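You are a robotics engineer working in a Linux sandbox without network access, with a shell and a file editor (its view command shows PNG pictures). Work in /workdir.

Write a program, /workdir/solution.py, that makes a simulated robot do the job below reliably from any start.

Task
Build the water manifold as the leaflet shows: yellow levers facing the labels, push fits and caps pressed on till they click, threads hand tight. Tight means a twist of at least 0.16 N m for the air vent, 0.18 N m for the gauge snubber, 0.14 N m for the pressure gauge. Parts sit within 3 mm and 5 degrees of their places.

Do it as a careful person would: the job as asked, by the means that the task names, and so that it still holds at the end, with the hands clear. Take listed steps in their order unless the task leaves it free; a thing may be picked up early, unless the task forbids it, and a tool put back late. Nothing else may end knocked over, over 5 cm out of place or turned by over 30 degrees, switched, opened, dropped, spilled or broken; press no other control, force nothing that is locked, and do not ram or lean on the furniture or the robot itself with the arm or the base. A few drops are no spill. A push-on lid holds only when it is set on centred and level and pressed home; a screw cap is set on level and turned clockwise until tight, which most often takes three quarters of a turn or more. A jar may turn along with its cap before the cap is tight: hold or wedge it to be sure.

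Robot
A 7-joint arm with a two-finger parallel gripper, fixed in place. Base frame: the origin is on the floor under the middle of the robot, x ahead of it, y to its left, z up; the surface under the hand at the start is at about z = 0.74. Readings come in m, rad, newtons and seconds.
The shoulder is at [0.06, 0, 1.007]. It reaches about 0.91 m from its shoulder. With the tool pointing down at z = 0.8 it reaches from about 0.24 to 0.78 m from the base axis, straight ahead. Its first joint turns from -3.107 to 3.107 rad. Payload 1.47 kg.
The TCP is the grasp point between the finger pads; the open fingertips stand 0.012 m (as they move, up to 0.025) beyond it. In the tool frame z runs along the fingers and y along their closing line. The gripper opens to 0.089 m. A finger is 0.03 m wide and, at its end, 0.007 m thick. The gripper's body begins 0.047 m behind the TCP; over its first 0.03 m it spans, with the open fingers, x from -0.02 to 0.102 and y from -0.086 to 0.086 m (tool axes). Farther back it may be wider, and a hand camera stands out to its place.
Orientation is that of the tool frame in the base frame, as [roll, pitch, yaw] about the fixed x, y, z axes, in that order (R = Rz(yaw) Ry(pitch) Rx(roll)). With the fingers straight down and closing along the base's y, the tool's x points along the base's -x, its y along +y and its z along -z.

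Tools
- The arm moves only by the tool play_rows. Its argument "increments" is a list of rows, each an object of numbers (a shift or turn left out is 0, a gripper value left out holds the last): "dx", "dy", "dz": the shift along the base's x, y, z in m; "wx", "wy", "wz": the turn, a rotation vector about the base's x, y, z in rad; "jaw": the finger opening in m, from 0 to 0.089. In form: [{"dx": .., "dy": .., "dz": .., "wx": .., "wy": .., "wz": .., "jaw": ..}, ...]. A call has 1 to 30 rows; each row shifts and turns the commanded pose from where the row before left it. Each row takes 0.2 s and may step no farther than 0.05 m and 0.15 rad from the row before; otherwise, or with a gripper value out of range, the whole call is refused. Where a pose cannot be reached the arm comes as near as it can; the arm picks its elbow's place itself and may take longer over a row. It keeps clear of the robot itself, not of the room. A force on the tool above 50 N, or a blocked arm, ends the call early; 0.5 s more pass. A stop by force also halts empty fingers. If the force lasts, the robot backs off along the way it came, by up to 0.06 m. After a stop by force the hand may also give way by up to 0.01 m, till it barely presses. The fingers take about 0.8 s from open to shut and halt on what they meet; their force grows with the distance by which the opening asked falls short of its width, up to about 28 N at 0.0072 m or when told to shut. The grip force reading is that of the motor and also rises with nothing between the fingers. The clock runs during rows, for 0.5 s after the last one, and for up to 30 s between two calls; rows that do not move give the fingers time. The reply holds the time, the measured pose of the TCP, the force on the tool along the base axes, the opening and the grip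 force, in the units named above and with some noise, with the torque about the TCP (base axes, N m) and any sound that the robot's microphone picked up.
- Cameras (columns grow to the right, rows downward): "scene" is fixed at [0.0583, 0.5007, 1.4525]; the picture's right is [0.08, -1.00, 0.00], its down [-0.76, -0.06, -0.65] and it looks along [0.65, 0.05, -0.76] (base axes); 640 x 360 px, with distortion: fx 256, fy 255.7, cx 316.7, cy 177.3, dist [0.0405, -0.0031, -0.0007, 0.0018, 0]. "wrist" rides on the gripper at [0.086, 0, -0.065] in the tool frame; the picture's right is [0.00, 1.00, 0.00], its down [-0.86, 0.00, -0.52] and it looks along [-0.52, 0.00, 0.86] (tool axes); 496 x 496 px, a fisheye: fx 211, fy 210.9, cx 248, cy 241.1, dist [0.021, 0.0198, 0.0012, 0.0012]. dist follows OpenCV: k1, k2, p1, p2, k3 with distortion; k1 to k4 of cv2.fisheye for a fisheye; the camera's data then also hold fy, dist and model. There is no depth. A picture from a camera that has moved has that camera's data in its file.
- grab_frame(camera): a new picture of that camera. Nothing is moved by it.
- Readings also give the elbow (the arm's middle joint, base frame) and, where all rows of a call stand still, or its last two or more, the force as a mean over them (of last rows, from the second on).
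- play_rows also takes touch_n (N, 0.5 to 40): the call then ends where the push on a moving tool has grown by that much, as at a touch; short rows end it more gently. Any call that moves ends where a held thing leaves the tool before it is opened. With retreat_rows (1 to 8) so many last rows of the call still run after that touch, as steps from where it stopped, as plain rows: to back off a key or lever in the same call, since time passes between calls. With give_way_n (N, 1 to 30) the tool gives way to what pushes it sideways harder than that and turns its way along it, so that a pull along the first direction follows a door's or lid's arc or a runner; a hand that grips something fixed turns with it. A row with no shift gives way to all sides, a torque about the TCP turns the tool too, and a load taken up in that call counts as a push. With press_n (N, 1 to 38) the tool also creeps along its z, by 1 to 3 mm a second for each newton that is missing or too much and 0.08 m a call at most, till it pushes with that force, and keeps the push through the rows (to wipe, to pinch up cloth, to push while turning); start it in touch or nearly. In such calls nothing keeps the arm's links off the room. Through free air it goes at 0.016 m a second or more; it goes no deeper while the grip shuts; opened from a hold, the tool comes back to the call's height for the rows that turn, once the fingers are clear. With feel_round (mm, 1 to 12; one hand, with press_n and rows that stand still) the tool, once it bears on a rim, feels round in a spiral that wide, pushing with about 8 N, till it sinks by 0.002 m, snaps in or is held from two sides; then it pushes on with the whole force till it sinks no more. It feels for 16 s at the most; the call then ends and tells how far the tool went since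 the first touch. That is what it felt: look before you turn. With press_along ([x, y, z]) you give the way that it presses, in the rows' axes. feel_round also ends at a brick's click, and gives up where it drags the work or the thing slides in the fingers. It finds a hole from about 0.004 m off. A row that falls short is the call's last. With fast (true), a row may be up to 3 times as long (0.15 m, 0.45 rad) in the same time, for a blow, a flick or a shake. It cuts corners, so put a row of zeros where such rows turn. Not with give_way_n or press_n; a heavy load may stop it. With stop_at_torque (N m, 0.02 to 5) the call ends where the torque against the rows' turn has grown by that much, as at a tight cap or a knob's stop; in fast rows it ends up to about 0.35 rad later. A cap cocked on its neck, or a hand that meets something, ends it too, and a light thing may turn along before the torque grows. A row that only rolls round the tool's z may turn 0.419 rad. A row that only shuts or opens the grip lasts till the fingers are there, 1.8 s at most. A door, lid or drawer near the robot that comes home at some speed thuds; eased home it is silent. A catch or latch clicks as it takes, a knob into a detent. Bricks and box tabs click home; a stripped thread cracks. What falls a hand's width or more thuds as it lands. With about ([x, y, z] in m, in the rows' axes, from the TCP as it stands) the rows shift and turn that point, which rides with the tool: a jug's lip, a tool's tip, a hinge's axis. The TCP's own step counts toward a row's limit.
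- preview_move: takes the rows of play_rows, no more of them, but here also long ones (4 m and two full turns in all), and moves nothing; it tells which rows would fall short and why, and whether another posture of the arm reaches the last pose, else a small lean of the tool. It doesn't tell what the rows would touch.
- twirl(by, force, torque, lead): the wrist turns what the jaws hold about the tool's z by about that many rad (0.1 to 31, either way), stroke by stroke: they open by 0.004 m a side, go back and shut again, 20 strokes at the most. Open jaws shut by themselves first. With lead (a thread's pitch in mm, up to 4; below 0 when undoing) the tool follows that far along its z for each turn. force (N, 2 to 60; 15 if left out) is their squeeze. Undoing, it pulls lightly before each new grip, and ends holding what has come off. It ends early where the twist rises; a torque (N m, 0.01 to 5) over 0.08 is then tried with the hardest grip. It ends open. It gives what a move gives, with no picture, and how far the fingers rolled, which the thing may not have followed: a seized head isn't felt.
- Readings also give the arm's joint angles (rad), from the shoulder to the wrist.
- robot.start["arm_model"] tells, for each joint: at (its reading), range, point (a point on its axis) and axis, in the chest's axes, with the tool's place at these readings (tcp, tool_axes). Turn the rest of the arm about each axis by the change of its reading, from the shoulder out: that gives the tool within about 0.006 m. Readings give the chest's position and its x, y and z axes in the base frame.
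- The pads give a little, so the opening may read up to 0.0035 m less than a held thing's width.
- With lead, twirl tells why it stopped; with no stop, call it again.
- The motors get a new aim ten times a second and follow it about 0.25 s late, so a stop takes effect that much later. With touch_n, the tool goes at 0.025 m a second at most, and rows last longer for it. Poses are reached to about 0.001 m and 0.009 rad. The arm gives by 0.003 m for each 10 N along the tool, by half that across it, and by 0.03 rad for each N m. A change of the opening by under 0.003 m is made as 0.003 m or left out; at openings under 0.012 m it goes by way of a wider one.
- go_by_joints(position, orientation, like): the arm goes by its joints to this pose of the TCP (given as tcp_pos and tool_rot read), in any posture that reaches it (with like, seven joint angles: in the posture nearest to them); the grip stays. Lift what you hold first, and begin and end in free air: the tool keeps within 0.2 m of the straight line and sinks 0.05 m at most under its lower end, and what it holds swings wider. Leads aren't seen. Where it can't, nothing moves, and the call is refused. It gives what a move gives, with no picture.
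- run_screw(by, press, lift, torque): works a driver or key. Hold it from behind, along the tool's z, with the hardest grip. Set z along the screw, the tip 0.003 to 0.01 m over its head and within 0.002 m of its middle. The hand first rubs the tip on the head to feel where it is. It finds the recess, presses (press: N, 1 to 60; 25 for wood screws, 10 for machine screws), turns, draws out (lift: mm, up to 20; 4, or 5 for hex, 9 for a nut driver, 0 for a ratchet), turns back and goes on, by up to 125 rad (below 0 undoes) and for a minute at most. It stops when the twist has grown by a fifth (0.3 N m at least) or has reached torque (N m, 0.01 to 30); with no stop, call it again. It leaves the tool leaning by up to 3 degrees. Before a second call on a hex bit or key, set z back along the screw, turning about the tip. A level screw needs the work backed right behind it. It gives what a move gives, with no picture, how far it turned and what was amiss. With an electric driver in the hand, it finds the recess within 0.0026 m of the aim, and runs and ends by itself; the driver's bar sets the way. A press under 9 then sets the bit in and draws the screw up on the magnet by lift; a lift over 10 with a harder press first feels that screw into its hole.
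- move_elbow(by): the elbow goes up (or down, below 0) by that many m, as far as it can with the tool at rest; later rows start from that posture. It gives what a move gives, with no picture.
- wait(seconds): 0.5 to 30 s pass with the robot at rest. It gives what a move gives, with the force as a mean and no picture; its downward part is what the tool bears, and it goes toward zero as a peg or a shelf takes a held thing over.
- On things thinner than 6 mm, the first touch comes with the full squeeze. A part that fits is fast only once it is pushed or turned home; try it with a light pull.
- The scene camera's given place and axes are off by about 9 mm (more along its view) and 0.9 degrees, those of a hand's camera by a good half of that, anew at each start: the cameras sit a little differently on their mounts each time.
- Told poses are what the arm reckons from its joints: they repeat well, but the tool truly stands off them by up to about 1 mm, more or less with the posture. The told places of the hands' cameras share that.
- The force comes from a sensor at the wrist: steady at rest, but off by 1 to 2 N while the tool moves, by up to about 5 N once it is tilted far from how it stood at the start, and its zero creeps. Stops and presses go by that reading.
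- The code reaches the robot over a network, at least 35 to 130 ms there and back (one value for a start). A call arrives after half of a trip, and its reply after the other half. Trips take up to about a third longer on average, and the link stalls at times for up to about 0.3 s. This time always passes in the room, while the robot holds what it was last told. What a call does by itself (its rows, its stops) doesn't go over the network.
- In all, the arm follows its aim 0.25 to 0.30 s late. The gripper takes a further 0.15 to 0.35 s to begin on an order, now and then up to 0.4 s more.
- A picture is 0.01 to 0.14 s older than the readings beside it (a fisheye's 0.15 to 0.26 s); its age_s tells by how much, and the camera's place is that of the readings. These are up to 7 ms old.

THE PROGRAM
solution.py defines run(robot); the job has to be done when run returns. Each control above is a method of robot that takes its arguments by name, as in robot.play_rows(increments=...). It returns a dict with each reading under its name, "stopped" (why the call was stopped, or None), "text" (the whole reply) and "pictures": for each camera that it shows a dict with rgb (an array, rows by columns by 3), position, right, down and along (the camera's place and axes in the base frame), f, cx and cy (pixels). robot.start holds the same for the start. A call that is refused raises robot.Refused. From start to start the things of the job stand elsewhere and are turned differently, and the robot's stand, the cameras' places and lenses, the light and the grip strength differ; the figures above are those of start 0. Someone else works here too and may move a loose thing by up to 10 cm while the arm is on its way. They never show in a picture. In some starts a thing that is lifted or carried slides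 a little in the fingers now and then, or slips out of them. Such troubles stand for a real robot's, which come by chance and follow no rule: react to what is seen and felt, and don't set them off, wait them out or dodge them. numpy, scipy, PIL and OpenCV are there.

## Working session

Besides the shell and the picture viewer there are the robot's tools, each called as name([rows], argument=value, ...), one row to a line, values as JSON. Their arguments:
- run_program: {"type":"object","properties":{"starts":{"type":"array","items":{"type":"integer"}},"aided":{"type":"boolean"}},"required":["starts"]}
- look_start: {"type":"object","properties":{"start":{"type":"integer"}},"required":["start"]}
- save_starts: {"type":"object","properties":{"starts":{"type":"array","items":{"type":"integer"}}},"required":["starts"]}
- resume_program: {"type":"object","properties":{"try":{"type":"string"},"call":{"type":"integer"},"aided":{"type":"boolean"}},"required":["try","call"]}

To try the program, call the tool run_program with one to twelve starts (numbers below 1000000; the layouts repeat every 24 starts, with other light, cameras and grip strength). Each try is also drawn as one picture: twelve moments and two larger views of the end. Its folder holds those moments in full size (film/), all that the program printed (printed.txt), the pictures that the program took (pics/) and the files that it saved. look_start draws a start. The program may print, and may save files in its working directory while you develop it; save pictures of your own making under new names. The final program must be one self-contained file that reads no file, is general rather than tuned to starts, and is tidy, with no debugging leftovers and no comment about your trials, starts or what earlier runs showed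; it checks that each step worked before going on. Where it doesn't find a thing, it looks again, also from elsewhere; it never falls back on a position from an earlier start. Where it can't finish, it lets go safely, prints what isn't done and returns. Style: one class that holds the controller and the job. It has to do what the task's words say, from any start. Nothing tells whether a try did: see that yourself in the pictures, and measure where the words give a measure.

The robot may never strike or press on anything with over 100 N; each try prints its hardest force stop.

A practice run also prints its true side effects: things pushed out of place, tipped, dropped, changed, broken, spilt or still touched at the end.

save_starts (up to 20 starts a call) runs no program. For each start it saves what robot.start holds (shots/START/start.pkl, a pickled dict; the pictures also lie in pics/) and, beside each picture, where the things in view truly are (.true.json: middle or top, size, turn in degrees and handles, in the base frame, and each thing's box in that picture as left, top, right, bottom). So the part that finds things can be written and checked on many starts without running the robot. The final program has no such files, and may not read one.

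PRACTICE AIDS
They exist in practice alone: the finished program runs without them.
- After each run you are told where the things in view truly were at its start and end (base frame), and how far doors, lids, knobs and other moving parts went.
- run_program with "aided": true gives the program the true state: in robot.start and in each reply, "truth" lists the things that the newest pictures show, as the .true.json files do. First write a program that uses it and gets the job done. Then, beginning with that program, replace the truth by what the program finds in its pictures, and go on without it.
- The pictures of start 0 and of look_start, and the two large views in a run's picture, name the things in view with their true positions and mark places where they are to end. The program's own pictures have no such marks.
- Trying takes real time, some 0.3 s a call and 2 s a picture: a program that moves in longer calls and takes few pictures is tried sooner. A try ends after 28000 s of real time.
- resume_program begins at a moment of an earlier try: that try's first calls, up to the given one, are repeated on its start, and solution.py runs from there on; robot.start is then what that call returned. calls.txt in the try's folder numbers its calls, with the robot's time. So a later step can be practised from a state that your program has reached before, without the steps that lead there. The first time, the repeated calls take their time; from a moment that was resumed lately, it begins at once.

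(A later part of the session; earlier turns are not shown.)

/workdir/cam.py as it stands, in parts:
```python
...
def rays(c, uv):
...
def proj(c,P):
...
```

run_program(starts=[0], aided=true)

```text
start 0: the program ran to its end; ended at 14 s after 15 calls; force stops 0; side effects: none; picture: runs/003_start0/film.png
truly, at the start (base frame, m): label bar middle [0.657, 0.283, 0.747], turned -45.0 degrees; push-fit valve middle [0.297, 0.456, 0.77], turned -46.0 degrees; red riser middle [0.374, 0.474, 0.799], turned -42.0 degrees; test cap middle [0.459, 0.269, 0.75], turned 43.0 degrees; push-fit valve middle [0.327, 0.422, 0.77], turned -53.0 degrees; red riser middle [0.445, 0.41, 0.799], turned -42.0 degrees; test cap middle [0.488, 0.21, 0.75], turned 125.0 degrees; push-fit valve middle [0.377, 0.354, 0.77], turned 97.0 degrees; blue riser middle [0.338, 0.507, 0.799], turned -42.0 degrees; test cap middle [0.545, 0.122, 0.75], turned -48.0 degrees; push-fit valve middle [0.254, 0.413, 0.77], turned 166.0 degrees; blue riser middle [0.48, 0.378, 0.799], turned -42.0 degrees; test cap middle [0.518, 0.256, 0.75], turned 143.0 degrees; push-fit valve middle [0.379, 0.569, 0.77], turned -97.0 degrees; blue riser middle [0.409, 0.442, 0.799], turned -42.0 degrees; test cap middle [0.598, 0.249, 0.75], turned -119.0 degrees
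truly, at the end (base frame, m): label bar middle [0.657, 0.283, 0.747], turned -45.0 degrees; push-fit valve middle [0.297, 0.456, 0.77], turned -46.0 degrees; red riser middle [0.374, 0.474, 0.799], turned -42.0 degrees; test cap middle [0.459, 0.269, 0.75], turned 43.0 degrees; push-fit valve middle [0.327, 0.422, 0.77], turned -53.0 degrees; red riser middle [0.445, 0.41, 0.799], turned -42.0 degrees; test cap middle [0.488, 0.21, 0.75], turned 125.0 degrees; push-fit valve middle [0.377, 0.354, 0.77], turned 97.0 degrees; blue riser middle [0.338, 0.507, 0.799], turned -42.0 degrees; push-fit valve middle [0.254, 0.413, 0.77], turned 166.0 degrees; blue riser middle [0.48, 0.378, 0.799], turned -42.0 degrees; test cap middle [0.518, 0.256, 0.75], turned 143.0 degrees; push-fit valve middle [0.379, 0.569, 0.77], turned -97.0 degrees; blue riser middle [0.409, 0.442, 0.799], turned -42.0 degrees; air vent middle [0.539, 0.418, 0.772], turned -152.0 degrees; vent cap middle [0.385, 0.282, 0.747], turned -72.0 degrees
.1
joint angles: [0.412, 1.119, 0.503, 0.504, -0.506, 0.614, -3.081]
elbow: [0.3098, 0.1372, 1.0938]
joints allow a turn about the tool's z of: [6.283, 0.0]
chest position: [0.0001, 0.0, 1.007]
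chest axes: [[1.0, 0.0, 0.0], [0.0, 1.0, 0.0], [0.0, 0.0, 1.0]]
['stopped', 'text', 't', 'tcp_pos', 'tool_rot', 'ft_force', 'wrist_torque', 'finger_gap', 'gripper_force', 'joint angles', 'elbow', "joints allow a turn about the tool's z of", 'chest position', 'chest axes', 'truth', 'pictures'] []
t: 10.4
tcp_pos: [0.7932, 0.4536, 1.0034]
tool_rot: [3.135, 0.96, -2.54]
ft_force: [0.4, -0.4, 0.6]
wrist_torque: [-0.01, 0.09, 0.06]
finger_gap: 0.0888
gripper_force: 0.0
joint angles: [0.305, 1.007, 0.443, 0.951, -0.59, 0.3, -2.906]
elbow: [0.3139, 0.103, 1.1229]
joints allow a turn about the tool's z of: [6.283, -0.175]
chest position: [0.0001, 0.0, 1.007]
chest axes: [[1.0, -0.0001, 0.0], [0.0001, 1.0, 0.0], [0.0, 0.0, 1.0]]
['stopped', 'text', 't', 'tcp_pos', 'tool_rot', 'ft_force', 'wrist_torque', 'finger_gap', 'gripper_force', 'joint angles', 'elbow', "joints allow a turn about the tool's z of", 'chest position', 'chest axes', 'truth', 'pictures'] []
t: 11.9
tcp_pos: [0.7202, 0.559, 1.0033]
tool_rot: [-3.14, 0.963, -2.532]
ft_force: [0.3, -0.6, 0.3]
wrist_torque: [0.02, 0.05, 0.07]
finger_gap: 0.0888
gripper_force: 0.1
joint angles: [0.565, 0.997, 0.258, 0.909, -0.677, 0.333, -2.615]
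elbow: [0.284, 0.1579, 1.123]
joints allow a turn about the tool's z of: [6.283, -0.524]
chest position: [0.0001, -0.0001, 1.007]
chest axes: [[1.0, 0.0001, 0.0], [-0.0001, 1.0, 0.0001], [0.0, -0.0001, 1.0]]
['stopped', 'text', 't', 'tcp_pos', 'tool_rot', 'ft_force', 'wrist_torque', 'finger_gap', 'gripper_force', 'joint angles', 'elbow', "joints allow a turn about the tool's z of", 'chest position', 'chest axes', 'truth', 'pictures'] []
t: 14.2
tcp_pos: [0.6421, 0.6669, 1.0025]
tool_rot: [3.138, 0.96, -2.529]
ft_force: [0.5, -0.1, -0.1]
wrist_torque: [0.02, 0.02, 0.04]
finger_gap: 0.0888
gripper_force: 0.1
joint angles: [0.857, 1.281, 0.152, 0.372, -0.581, 0.599, -2.601]
elbow: [0.248, 0.2292, 1.0409]
joints allow a turn about the tool's z of: [0.0, 0.0]
chest position: [0.0001, 0.0, 1.007]
chest axes: [[1.0, 0.0, 0.0], [0.0, 1.0, 0.0], [0.0, 0.0, 1.0]]
['stopped', 'text', 't', 'tcp_pos', 'tool_rot', 'ft_force', 'wrist_torque', 'finger_gap', 'gripper_force', 'joint angles', 'elbow', "joints allow a turn about the tool's z of", 'chest position', 'chest axes', 'truth', 'pictures'] []
taken
```

```bash
cd /workdir; ls -R runs/003_start0; cat runs/003_start0/calls.txt; python3 -c "
import cv2,glob,numpy as np
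fs=sorted(glob.glob('runs/003_start0/pics/*wrist.png'));print(fs)
ims=[cv2.imread(f)[::-1,::-1] for f in fs][-7:]
ims.append(ims[0]*0)
cv2.imwrite('v/a.png',np.vstack([np.hstack(ims[:4]),np.hstack(ims[4:])]))
"; for f in runs/003_start0/pics/*true.json; do python3 -c "
import json,sys
print('$f',[(t['name']) for t in json.load(open('$f'))['things']])"; done
```

```text
runs/003_start0:
calls.txt
film
film.png
pics
printed.txt
solution.py

runs/003_start0/film:
00_0s.png
01_0s.png
02_7s.png
03_7s.png
04_7s.png
05_12s.png
06_12s.png
07_14s.png
08_14s.png
09_14s.png
10_14s.png
11_14s.png

runs/003_start0/pics:
000_scene.json
000_scene.png
000_wrist.json
000_wrist.png
002_wrist.json
002_wrist.png
004_wrist.json
004_wrist.png
007_wrist.json
007_wrist.png
009_wrist.json
009_wrist.png
011_wrist.json
011_wrist.png
013_wrist.json
013_wrist.png
016_wrist.json
016_wrist.png
017_scene.json
017_scene.png
1 3.4 s play_rows
2 3.4 s grab_frame
3 4.9 s play_rows
4 4.9 s grab_frame
5 6.9 s play_rows
6 7.0 s grab_frame
7 9.2 s play_rows
8 9.2 s grab_frame
9 10.4 s play_rows
10 10.5 s grab_frame
11 11.9 s play_rows
12 11.9 s grab_frame
13 14.2 s play_rows
14 14.2 s grab_frame
15 14.3 s grab_frame
['runs/003_start0/pics/000_wrist.png', 'runs/003_start0/pics/002_wrist.png', 'runs/003_start0/pics/004_wrist.png', 'runs/003_start0/pics/007_wrist.png', 'runs/003_start0/pics/009_wrist.png', 'runs/003_start0/pics/011_wrist.png', 'runs/003_start0/pics/013_wrist.png', 'runs/003_start0/pics/016_wrist.png']Traceback (most recent call last):
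  File "<string>", line 3, in <module>
    print('runs/003_start0/pics/*true.json',[(t['name']) for t in json.load(open('runs/003_start0/pics/*true.json'))['things']])
                                                                            ~~~~^^^^^^^^^^^^^^^^^^^^^^^^^^^^^^^^^^^
FileNotFoundError: [Errno 2] No such file or directory: 'runs/003_start0/pics/*true.json'
```

View /workdir/v/a.png

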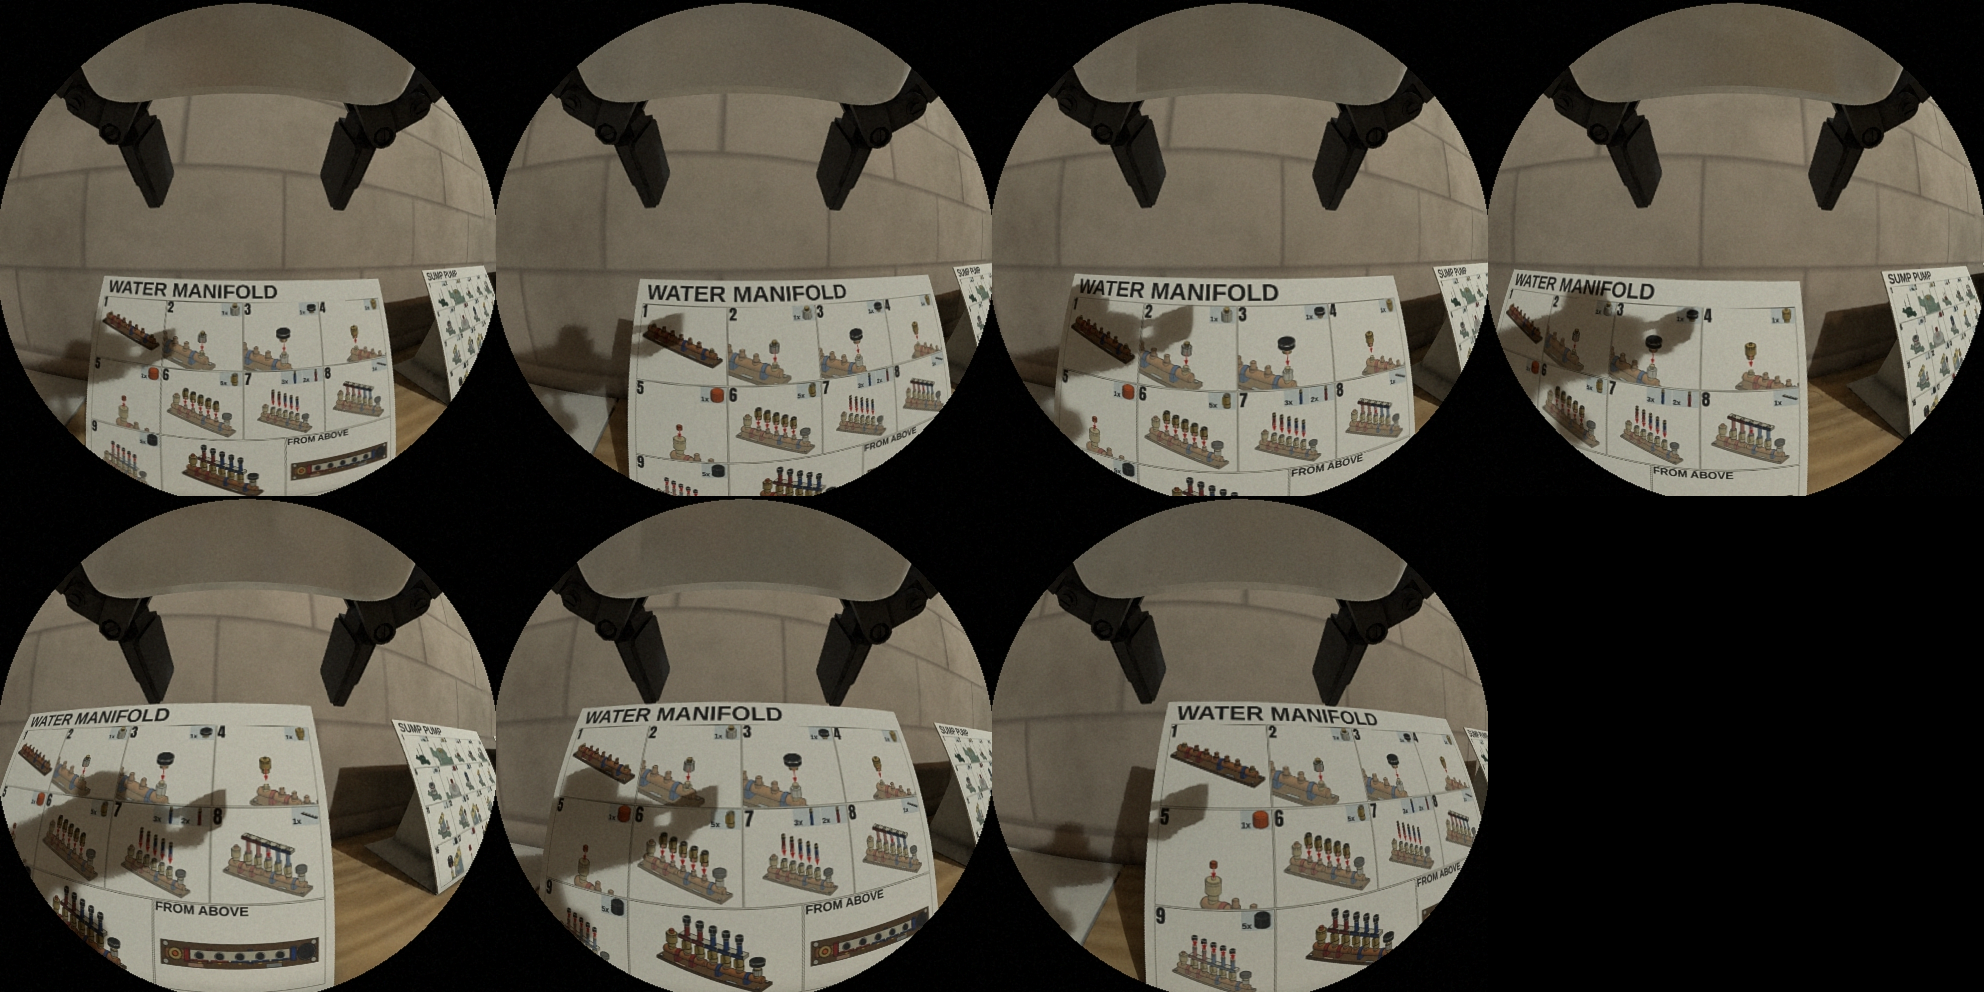

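View /workdir/runs/003_start0/film.png

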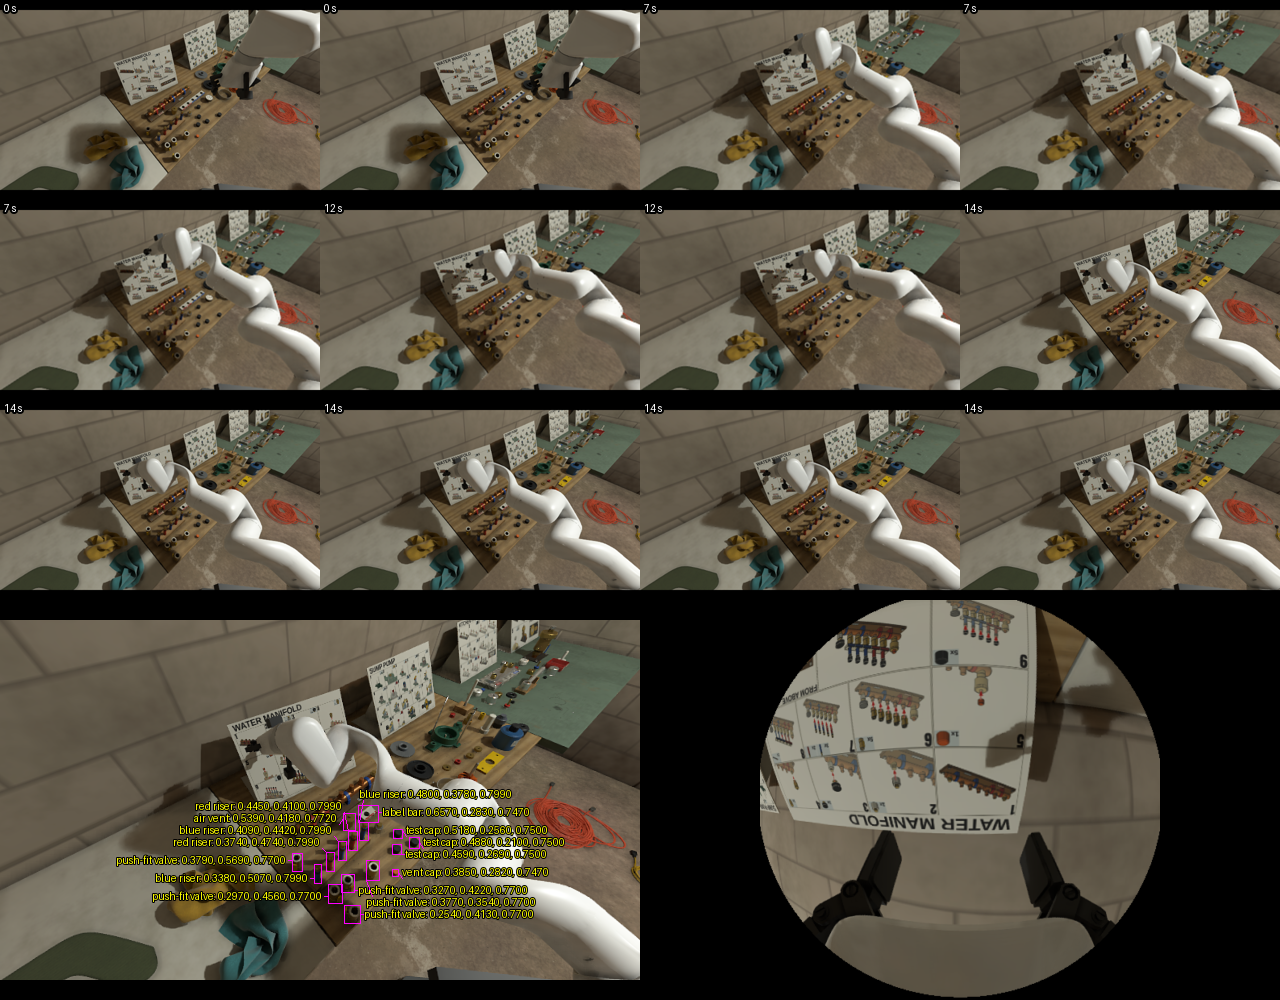

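```bash
cd /workdir; python3 - <<'E'
from cam import *
from scipy.optimize import least_squares
ims={}
for n in ('002','011','013','016'):
    c=json.load(open(f'runs/003_start0/pics/{n}_wrist.json')); ims[n]=(c,cv2.imread(f'runs/003_start0/pics/{n}_wrist.png'))
def tri(obs):
    A=np.zeros((3,3));b=np.zeros(3)
    for n,(u,v) in obs:
        c=ims[n][0]; d=rays(c,[(495-u,495-v)])[0]; M=np.eye(3)-np.outer(d,d); A+=M;b+=M@np.array(c['position'])
    return np.linalg.solve(A,b)
TL=tri([('002',(104,276)),('013',(583-496,706-496)),('016',(1168-992,702-496))])
TR=tri([('002',(379,279)),('013',(880-496,710-496)),('011',(311,706-496))])
F=tri([('002',(287,437)),('013',(805-496,905-496)),('011',(155,901-496))])
print(TL,TR,F,np.linalg.norm(TL-TR))
ex=(TR-TL)/np.linalg.norm(TR-TL); ey=F-TL; ey-=ex*(ey@ex); ey/=np.linalg.norm(ey); print(ex,ey)
np.savez('leaf.npz',TL=TL,ex=ex,ey=ey)
u,v=np.meshgrid(np.arange(-0.01,0.44,0.0003),np.arange(-0.01,0.33,0.0003))
P=TL+u[...,None]*ex+v[...,None]*ey
c,im=ims['013']
m=proj(c,P).astype(np.float32)
cv2.imwrite('v/a.png',cv2.remap(im,m[...,0],m[...,1],cv2.INTER_CUBIC))
E
```

```text
[0.70117493 0.805551   1.00976819] [0.96457892 0.47868172 1.00601097] [0.7733488  0.53578757 0.83170486] 0.41980864884187524
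[ 0.62743822 -0.77861491 -0.00894985] [-0.42597448 -0.33360006 -0.84098558]
```

View /workdir/v/a.png

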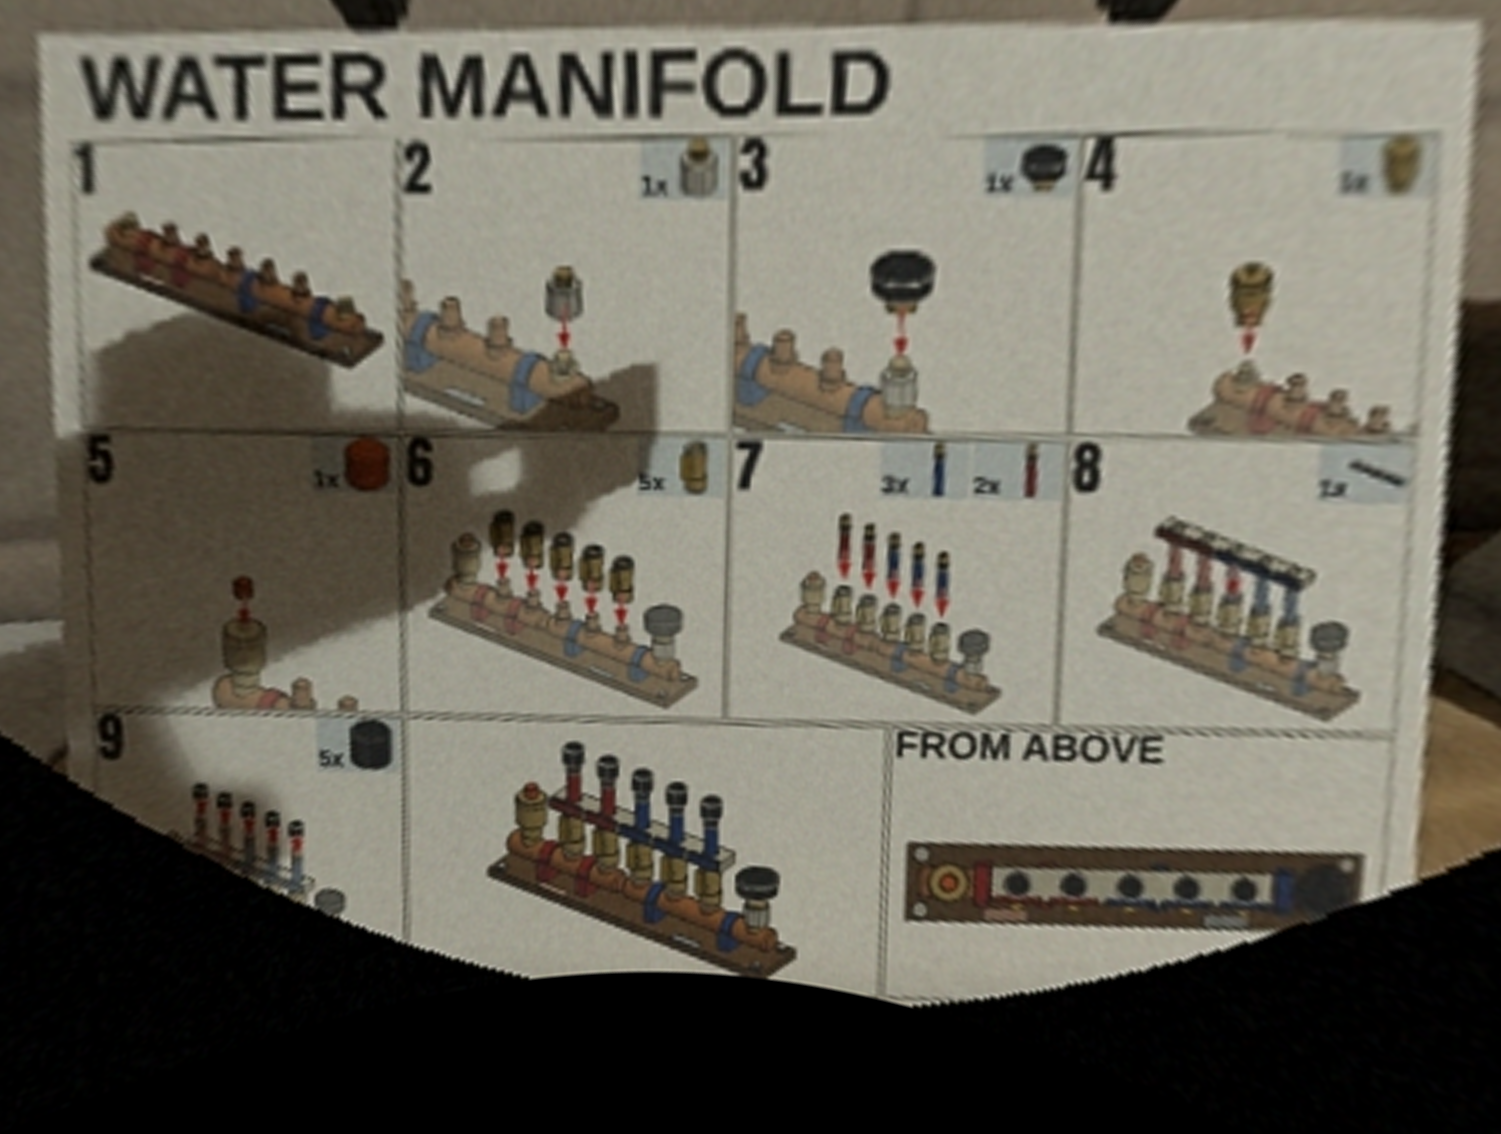

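```bash
cd /workdir; cat > solution.py <<'E'
import numpy as np, pickle
from scipy.spatial.transform import Rotation as Rot
def pose(r): return np.array(r['tcp_pos']), Rot.from_euler('xyz', r['tool_rot']).as_matrix()
def down(yaw): return Rot.from_euler('z',yaw).as_matrix()@np.diag([-1.,1,-1])
def run(robot):
    st={'r':robot.start}
    log=[]
    def go(p,R,jaw=None):
        p0,R0=pose(st['r'])
        d=np.array(p)-p0; w=Rot.from_matrix(R@R0.T).as_rotvec()
        n=int(max(np.linalg.norm(d)/0.04,np.linalg.norm(w)/0.14))+1
        row=dict(zip(('dx','dy','dz','wx','wy','wz'),map(float,np.r_[d,w]/n)))
        if jaw is not None: row['jaw']=jaw
        while n>0:
            r=robot.play_rows(increments=[row]*min(n,30)); n-=30
        st['r']=r
        print(np.round(p,4),r['tcp_pos'],r['stopped'],r['joint angles'])
        return r
    def pic():
        r=robot.grab_frame(camera='wrist'); log.append(r)
        print([(t['name']) for t in r['truth']] if isinstance(r['truth'],list) else r['truth'])
    def campose(c,R): return np.array(c)-R@np.array([0.086,0,-0.065])
    a=np.radians(42)
    n=np.array([np.cos(a),np.sin(a),0]); t=np.array([-np.sin(a),np.cos(a),0])
    R=down(a)
    for p in [(0.73,0.325,0.93),(0.72,0.325,0.87),(0.62,0.44,0.87),(0.52,0.555,0.87),(0.54,0.418,0.88),(0.54,0.32,0.84),(0.655,0.18,0.84),(0.657,0.283,0.86),(0.46,0.27,0.82),(0.385,0.282,0.84),(0.377,0.354,0.86),(0.41,0.44,0.90)]:
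        go(np.array(st['r']['tcp_pos'])*[1,1,0]+[0,0,0.93],R)
        go([p[0],p[1],0.93],R)
        go(p,R)
        pic()
    go([0.41,0.44,1.0],R)
    R=Rot.from_rotvec(-t*np.radians(25)).as_matrix()@down(a)
    for p in [(0.70,0.53,0.92),(0.76,0.47,0.91)]:
        go([p[0]-0.02,p[1]-0.02,1.0],R)
        go(p,R); pic()
    pickle.dump(log,open('log.pkl','wb'))
E
```

```text
(no output)
```

run_program(starts=[0], aided=true)

```text
start 0: the program ran to its end; ended at 46 s after 55 calls; force stops 0; side effects: none; picture: runs/004_start0/film.png
truly, at the start (base frame, m): label bar middle [0.657, 0.283, 0.747], turned -45.0 degrees; push-fit valve middle [0.297, 0.456, 0.77], turned -46.0 degrees; red riser middle [0.374, 0.474, 0.799], turned -42.0 degrees; test cap middle [0.459, 0.269, 0.75], turned 43.0 degrees; push-fit valve middle [0.327, 0.422, 0.77], turned -53.0 degrees; red riser middle [0.445, 0.41, 0.799], turned -42.0 degrees; test cap middle [0.488, 0.21, 0.75], turned 125.0 degrees; push-fit valve middle [0.377, 0.354, 0.77], turned 97.0 degrees; blue riser middle [0.338, 0.507, 0.799], turned -42.0 degrees; test cap middle [0.545, 0.122, 0.75], turned -48.0 degrees; push-fit valve middle [0.254, 0.413, 0.77], turned 166.0 degrees; blue riser middle [0.48, 0.378, 0.799], turned -42.0 degrees; test cap middle [0.518, 0.256, 0.75], turned 143.0 degrees; push-fit valve middle [0.379, 0.569, 0.77], turned -97.0 degrees; blue riser middle [0.409, 0.442, 0.799], turned -42.0 degrees; test cap middle [0.598, 0.249, 0.75], turned -119.0 degrees
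truly, at the end (base frame, m): label bar middle [0.657, 0.283, 0.747], turned -45.0 degrees; push-fit valve middle [0.297, 0.456, 0.77], turned -46.0 degrees; red riser middle [0.374, 0.474, 0.799], turned -42.0 degrees; test cap middle [0.459, 0.269, 0.75], turned 43.0 degrees; push-fit valve middle [0.327, 0.422, 0.77], turned -53.0 degrees; red riser middle [0.445, 0.41, 0.799], turned -42.0 degrees; test cap middle [0.488, 0.21, 0.75], turned 125.0 degrees; push-fit valve middle [0.377, 0.354, 0.77], turned 97.0 degrees; blue riser middle [0.338, 0.507, 0.799], turned -42.0 degrees; test cap middle [0.545, 0.122, 0.75], turned -48.0 degrees; push-fit valve middle [0.254, 0.413, 0.77], turned 166.0 degrees; blue riser middle [0.48, 0.378, 0.799], turned -42.0 degrees; test cap middle [0.518, 0.256, 0.75], turned 143.0 degrees; push-fit valve middle [0.379, 0.569, 0.77], turned -97.0 degrees; blue riser middle [0.409, 0.442, 0.799], turned -42.0 degrees; test cap middle [0.598, 0.249, 0.75], turned -119.0 degrees
.604, -2.522]
[0.385 0.282 0.93 ] [0.3859, 0.2814, 0.9297] None [2.436, -1.169, -1.272, 2.154, -1.075, 1.578, -2.36]
[0.385 0.282 0.84 ] [0.3848, 0.2821, 0.8392] None [2.447, -1.243, -1.471, 2.253, -1.25, 1.438, -2.32]
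['label bar', 'push-fit valve', 'red riser', 'test cap', 'push-fit valve', 'red riser', 'test cap', 'push-fit valve', 'blue riser', 'test cap', 'push-fit valve', 'blue riser', 'test cap', 'push-fit valve', 'blue riser', 'test cap']
[0.3848 0.2821 0.93  ] [0.3855, 0.2822, 0.9311] None [2.443, -1.164, -1.271, 2.149, -1.073, 1.585, -2.36]
[0.377 0.354 0.93 ] [0.3759, 0.354, 0.9293] None [2.693, -1.114, -1.37, 1.993, -1.072, 1.553, -2.288]
[0.377 0.354 0.86 ] [0.3775, 0.3538, 0.8605] None [2.693, -1.164, -1.508, 2.075, -1.182, 1.428, -2.262]
['label bar', 'push-fit valve', 'red riser', 'test cap', 'push-fit valve', 'red riser', 'test cap', 'push-fit valve', 'blue riser', 'test cap', 'push-fit valve', 'blue riser', 'test cap', 'push-fit valve', 'blue riser', 'test cap']
[0.3775 0.3538 0.93  ] [0.3772, 0.3537, 0.9303] None [2.69, -1.112, -1.368, 1.995, -1.075, 1.553, -2.29]
[0.41 0.44 0.93] [0.4103, 0.4406, 0.929] None [3.042, -1.089, -1.553, 1.625, -1.091, 1.567, -2.347]
[0.41 0.44 0.9 ] [0.4095, 0.4401, 0.9003] None [3.021, -1.121, -1.583, 1.682, -1.127, 1.504, -2.321]
['label bar', 'push-fit valve', 'red riser', 'test cap', 'push-fit valve', 'red riser', 'test cap', 'push-fit valve', 'blue riser', 'test cap', 'push-fit valve', 'blue riser', 'test cap', 'push-fit valve', 'blue riser', 'test cap']
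[0.41 0.44 1.  ] [0.4106, 0.4395, 0.9983] None [3.061, -0.93, -1.56, 1.508, -0.929, 1.614, -2.429]
[0.68 0.51 1.  ] [0.4183, 0.4403, 0.9982] None [3.061, -0.932, -1.566, 1.497, -0.939, 1.606, -2.433]
[0.7  0.53 0.92] [0.4232, 0.4411, 0.9973] None [3.058, -0.935, -1.567, 1.499, -0.949, 1.592, -2.438]
['label bar', 'push-fit valve', 'red riser', 'test cap', 'push-fit valve', 'red riser', 'test cap', 'push-fit valve', 'blue riser', 'test cap', 'push-fit valve', 'blue riser', 'test cap', 'push-fit valve', 'blue riser', 'test cap']
[0.74 0.45 1.  ] [0.4458, 0.4413, 0.9984] None [3.063, -0.967, -1.564, 1.456, -0.997, 1.595, -2.466]
[0.76 0.47 0.91] [0.4578, 0.4411, 0.9957] None [3.058, -0.974, -1.574, 1.449, -1.016, 1.574, -2.473]
['label bar', 'push-fit valve', 'red riser', 'test cap', 'push-fit valve', 'red riser', 'test cap', 'push-fit valve', 'blue riser', 'test cap', 'push-fit valve', 'blue riser', 'test cap', 'push-fit valve', 'blue riser', 'test cap']
```

```bash
cd /workdir; cut -c1-150 runs/004_start0/printed.txt | grep -v "^\['"; ls runs/004_start0; python3 - <<'E'
import pickle,cv2,numpy as np
L=pickle.load(open('runs/004_start0/log.pkl','rb'))
T={}
for r in L:
    for t in r['truth']: T[(t['name'],tuple(t['centre']))]=t
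for k in sorted(T): print(T[k])
ims=[r['pictures']['wrist']['rgb'][::-1,::-1,::-1] for r in L]
ims=[cv2.resize(i,None,fx=1.9,fy=1.9,interpolation=cv2.INTER_CUBIC) for i in ims]
cv2.imwrite('v/a.png',np.vstack([np.hstack(ims[0:2]),np.hstack(ims[2:4])]))
cv2.imwrite('v/b.png',np.vstack([np.hstack(ims[4:6]),np.hstack(ims[6:8])]))
cv2.imwrite('v/c.png',np.vstack([np.hstack(ims[8:10]),np.hstack(ims[10:12])]))
E
```

```text
[0.4291 0.2411 0.93  ] [0.4292, 0.2413, 0.9298] None [1.997, -0.265, -1.351, 2.201, -0.305, 1.023, -3.061]
[0.73  0.325 0.93 ] [0.6557, 0.3047, 0.9292] None [3.063, -1.227, -1.635, 0.958, -1.248, 1.714, -2.979]
[0.73  0.325 0.93 ] [0.6571, 0.3043, 0.9297] None [3.067, -1.237, -1.616, 0.949, -1.269, 1.726, -2.981]
[0.6571 0.3043 0.93  ] [0.6567, 0.3047, 0.9301] None [3.054, -1.236, -1.614, 0.97, -1.272, 1.716, -2.974]
[0.72  0.325 0.93 ] [0.6569, 0.3044, 0.9299] None [3.054, -1.236, -1.614, 0.97, -1.272, 1.716, -2.974]
[0.72  0.325 0.87 ] [0.6577, 0.3045, 0.9286] None [3.058, -1.237, -1.616, 0.965, -1.274, 1.716, -2.976]
[0.6577 0.3045 0.93  ] [0.6568, 0.3033, 0.9303] None [3.049, -1.234, -1.613, 0.974, -1.272, 1.716, -2.972]
[0.62 0.44 0.93] [0.6563, 0.3048, 0.93] None [3.054, -1.236, -1.614, 0.97, -1.272, 1.717, -2.972]
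[0.62 0.44 0.87] [0.6552, 0.3077, 0.928] None [3.058, -1.237, -1.616, 0.974, -1.274, 1.714, -2.967]
[0.6552 0.3077 0.93  ] [0.6545, 0.3064, 0.9292] None [3.06, -1.26, -1.569, 0.965, -1.312, 1.744, -2.967]
[0.52  0.555 0.93 ] [0.6521, 0.3102, 0.9291] None [3.065, -1.26, -1.571, 0.967, -1.311, 1.744, -2.958]
[0.52  0.555 0.87 ] [0.6494, 0.3148, 0.9279] None [3.07, -1.26, -1.573, 0.972, -1.311, 1.74, -2.95]
[0.6494 0.3148 0.93  ] [0.6493, 0.3138, 0.9297] None [3.06, -1.257, -1.569, 0.988, -1.312, 1.737, -2.944]
[0.54  0.418 0.93 ] [0.6153, 0.3463, 0.9298] None [3.06, -1.204, -1.627, 1.096, -1.216, 1.681, -2.848]
[0.54  0.418 0.88 ] [0.5851, 0.3747, 0.9093] None [3.06, -1.218, -1.63, 1.206, -1.223, 1.635, -2.744]
[0.5851 0.3747 0.93  ] [0.5851, 0.3736, 0.9135] None [3.058, -1.213, -1.627, 1.204, -1.218, 1.641, -2.745]
[0.54 0.32 0.93] [0.5394, 0.3205, 0.93] None [2.78, -1.157, -1.517, 1.56, -1.164, 1.625, -2.658]
[0.54 0.32 0.84] [0.5405, 0.3195, 0.8394] None [2.758, -1.283, -1.618, 1.655, -1.279, 1.499, -2.623]
[0.5405 0.3195 0.93  ] [0.5406, 0.3195, 0.9304] None [2.78, -1.161, -1.515, 1.55, -1.159, 1.63, -2.662]
[0.655 0.18  0.93 ] [0.6552, 0.1803, 0.9297] None [2.662, -1.208, -1.553, 1.299, -1.22, 1.686, -3.032]
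[0.655 0.18  0.84 ] [0.6548, 0.1802, 0.8407] None [2.616, -1.311, -1.644, 1.429, -1.306, 1.538, -2.985]
[0.6548 0.1802 0.93  ] [0.6549, 0.18, 0.9301] None [2.655, -1.192, -1.566, 1.312, -1.208, 1.669, -3.028]
[0.657 0.283 0.93 ] [0.6581, 0.2817, 0.9299] None [2.986, -1.206, -1.646, 1.031, -1.22, 1.695, -2.991]
[0.657 0.283 0.86 ] [0.6566, 0.2837, 0.8593] None [2.93, -1.316, -1.656, 1.154, -1.299, 1.597, -2.939]
[0.6566 0.2837 0.93  ] [0.656, 0.2839, 0.9299] None [2.988, -1.22, -1.618, 1.031, -1.244, 1.71, -2.99]
[0.46 0.27 0.93] [0.4597, 0.2691, 0.9309] None [2.477, -1.162, -1.356, 1.965, -1.117, 1.599, -2.522]
[0.46 0.27 0.82] [0.4596, 0.2715, 0.8195] None [2.494, -1.279, -1.566, 2.065, -1.309, 1.442, -2.473]
[0.4596 0.2715 0.93  ] [0.4598, 0.271, 0.9309] None [2.484, -1.169, -1.356, 1.958, -1.119, 1.604, -2.522]
[0.385 0.282 0.93 ] [0.3859, 0.2814, 0.9297] None [2.436, -1.169, -1.272, 2.154, -1.075, 1.578, -2.36]
[0.385 0.282 0.84 ] [0.3848, 0.2821, 0.8392] None [2.447, -1.243, -1.471, 2.253, -1.25, 1.438, -2.32]
[0.3848 0.2821 0.93  ] [0.3855, 0.2822, 0.9311] None [2.443, -1.164, -1.271, 2.149, -1.073, 1.585, -2.36]
[0.377 0.354 0.93 ] [0.3759, 0.354, 0.9293] None [2.693, -1.114, -1.37, 1.993, -1.072, 1.553, -2.288]
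[0.377 0.354 0.86 ] [0.3775, 0.3538, 0.8605] None [2.693, -1.164, -1.508, 2.075, -1.182, 1.428, -2.262]
[0.3775 0.3538 0.93  ] [0.3772, 0.3537, 0.9303] None [2.69, -1.112, -1.368, 1.995, -1.075, 1.553, -2.29]
[0.41 0.44 0.93] [0.4103, 0.4406, 0.929] None [3.042, -1.089, -1.553, 1.625, -1.091, 1.567, -2.347]
[0.41 0.44 0.9 ] [0.4095, 0.4401, 0.9003] None [3.021, -1.121, -1.583, 1.682, -1.127, 1.504, -2.321]
[0.41 0.44 1.  ] [0.4106, 0.4395, 0.9983] None [3.061, -0.93, -1.56, 1.508, -0.929, 1.614, -2.429]
[0.68 0.51 1.  ] [0.4183, 0.4403, 0.9982] None [3.061, -0.932, -1.566, 1.497, -0.939, 1.606, -2.433]
[0.7  0.53 0.92] [0.4232, 0.4411, 0.9973] None [3.058, -0.935, -1.567, 1.499, -0.949, 1.592, -2.438]
[0.74 0.45 1.  ] [0.4458, 0.4413, 0.9984] None [3.063, -0.967, -1.564, 1.456, -0.997, 1.595, -2.466]
[0.76 0.47 0.91] [0.4578, 0.4411, 0.9957] None [3.058, -0.974, -1.574, 1.449, -1.016, 1.574, -2.473]
calls.txt
film
film.png
log.pkl
pics
printed.txt
solution.py
{'name': 'blue riser', 'centre': [0.338, 0.507, 0.799], 'size': [0.018, 0.018, 0.102], 'yaw': -42.0, 'tilt': 0, 'foot_top_z': [0.748, 0.85]}
{'name': 'blue riser', 'centre': [0.409, 0.442, 0.799], 'size': [0.018, 0.018, 0.102], 'yaw': -42.0, 'tilt': 0, 'foot_top_z': [0.748, 0.85]}
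{'name': 'blue riser', 'centre': [0.48, 0.378, 0.799], 'size': [0.018, 0.018, 0.102], 'yaw': -42.0, 'tilt': 0, 'foot_top_z': [0.748, 0.85]}
{'name': 'label bar', 'centre': [0.657, 0.283, 0.747], 'size': [0.248, 0.032, 0.014], 'yaw': -45.0, 'tilt': 0, 'foot_top_z': [0.74, 0.754]}
{'name': 'push-fit valve', 'centre': [0.254, 0.413, 0.77], 'size': [0.027, 0.036, 0.06], 'yaw': 166.0, 'tilt': 0, 'foot_top_z': [0.74, 0.8]}
{'name': 'push-fit valve', 'centre': [0.297, 0.456, 0.77], 'size': [0.027, 0.036, 0.06], 'yaw': -46.0, 'tilt': 0, 'foot_top_z': [0.74, 0.8]}
{'name': 'push-fit valve', 'centre': [0.327, 0.422, 0.77], 'size': [0.027, 0.036, 0.06], 'yaw': -53.0, 'tilt': 0, 'foot_top_z': [0.74, 0.8]}
{'name': 'push-fit valve', 'centre': [0.377, 0.354, 0.77], 'size': [0.027, 0.036, 0.06], 'yaw': 97.0, 'tilt': 0, 'foot_top_z': [0.74, 0.8]}
{'name': 'push-fit valve', 'centre': [0.379, 0.569, 0.77], 'size': [0.027, 0.036, 0.06], 'yaw': -97.0, 'tilt': 0, 'foot_top_z': [0.74, 0.8]}
{'name': 'red riser', 'centre': [0.374, 0.474, 0.799], 'size': [0.018, 0.018, 0.102], 'yaw': -42.0, 'tilt': 0, 'foot_top_z': [0.748, 0.85]}
{'name': 'red riser', 'centre': [0.445, 0.41, 0.799], 'size': [0.018, 0.018, 0.102], 'yaw': -42.0, 'tilt': 0, 'foot_top_z': [0.748, 0.85]}
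{'name': 'test cap', 'centre': [0.459, 0.269, 0.75], 'size': [0.025, 0.025, 0.021], 'yaw': 43.0, 'tilt': 0, 'foot_top_z': [0.74, 0.761]}
{'name': 'test cap', 'centre': [0.488, 0.21, 0.75], 'size': [0.025, 0.025, 0.021], 'yaw': 125.0, 'tilt': 0, 'foot_top_z': [0.74, 0.761]}
{'name': 'test cap', 'centre': [0.518, 0.256, 0.75], 'size': [0.025, 0.025, 0.021], 'yaw': 143.0, 'tilt': 0, 'foot_top_z': [0.74, 0.761]}
{'name': 'test cap', 'centre': [0.545, 0.122, 0.75], 'size': [0.025, 0.025, 0.021], 'yaw': -48.0, 'tilt': 0, 'foot_top_z': [0.74, 0.761]}
{'name': 'test cap', 'centre': [0.598, 0.249, 0.75], 'size': [0.025, 0.025, 0.021], 'yaw': -119.0, 'tilt': 0, 'foot_top_z': [0.74, 0.761]}
```

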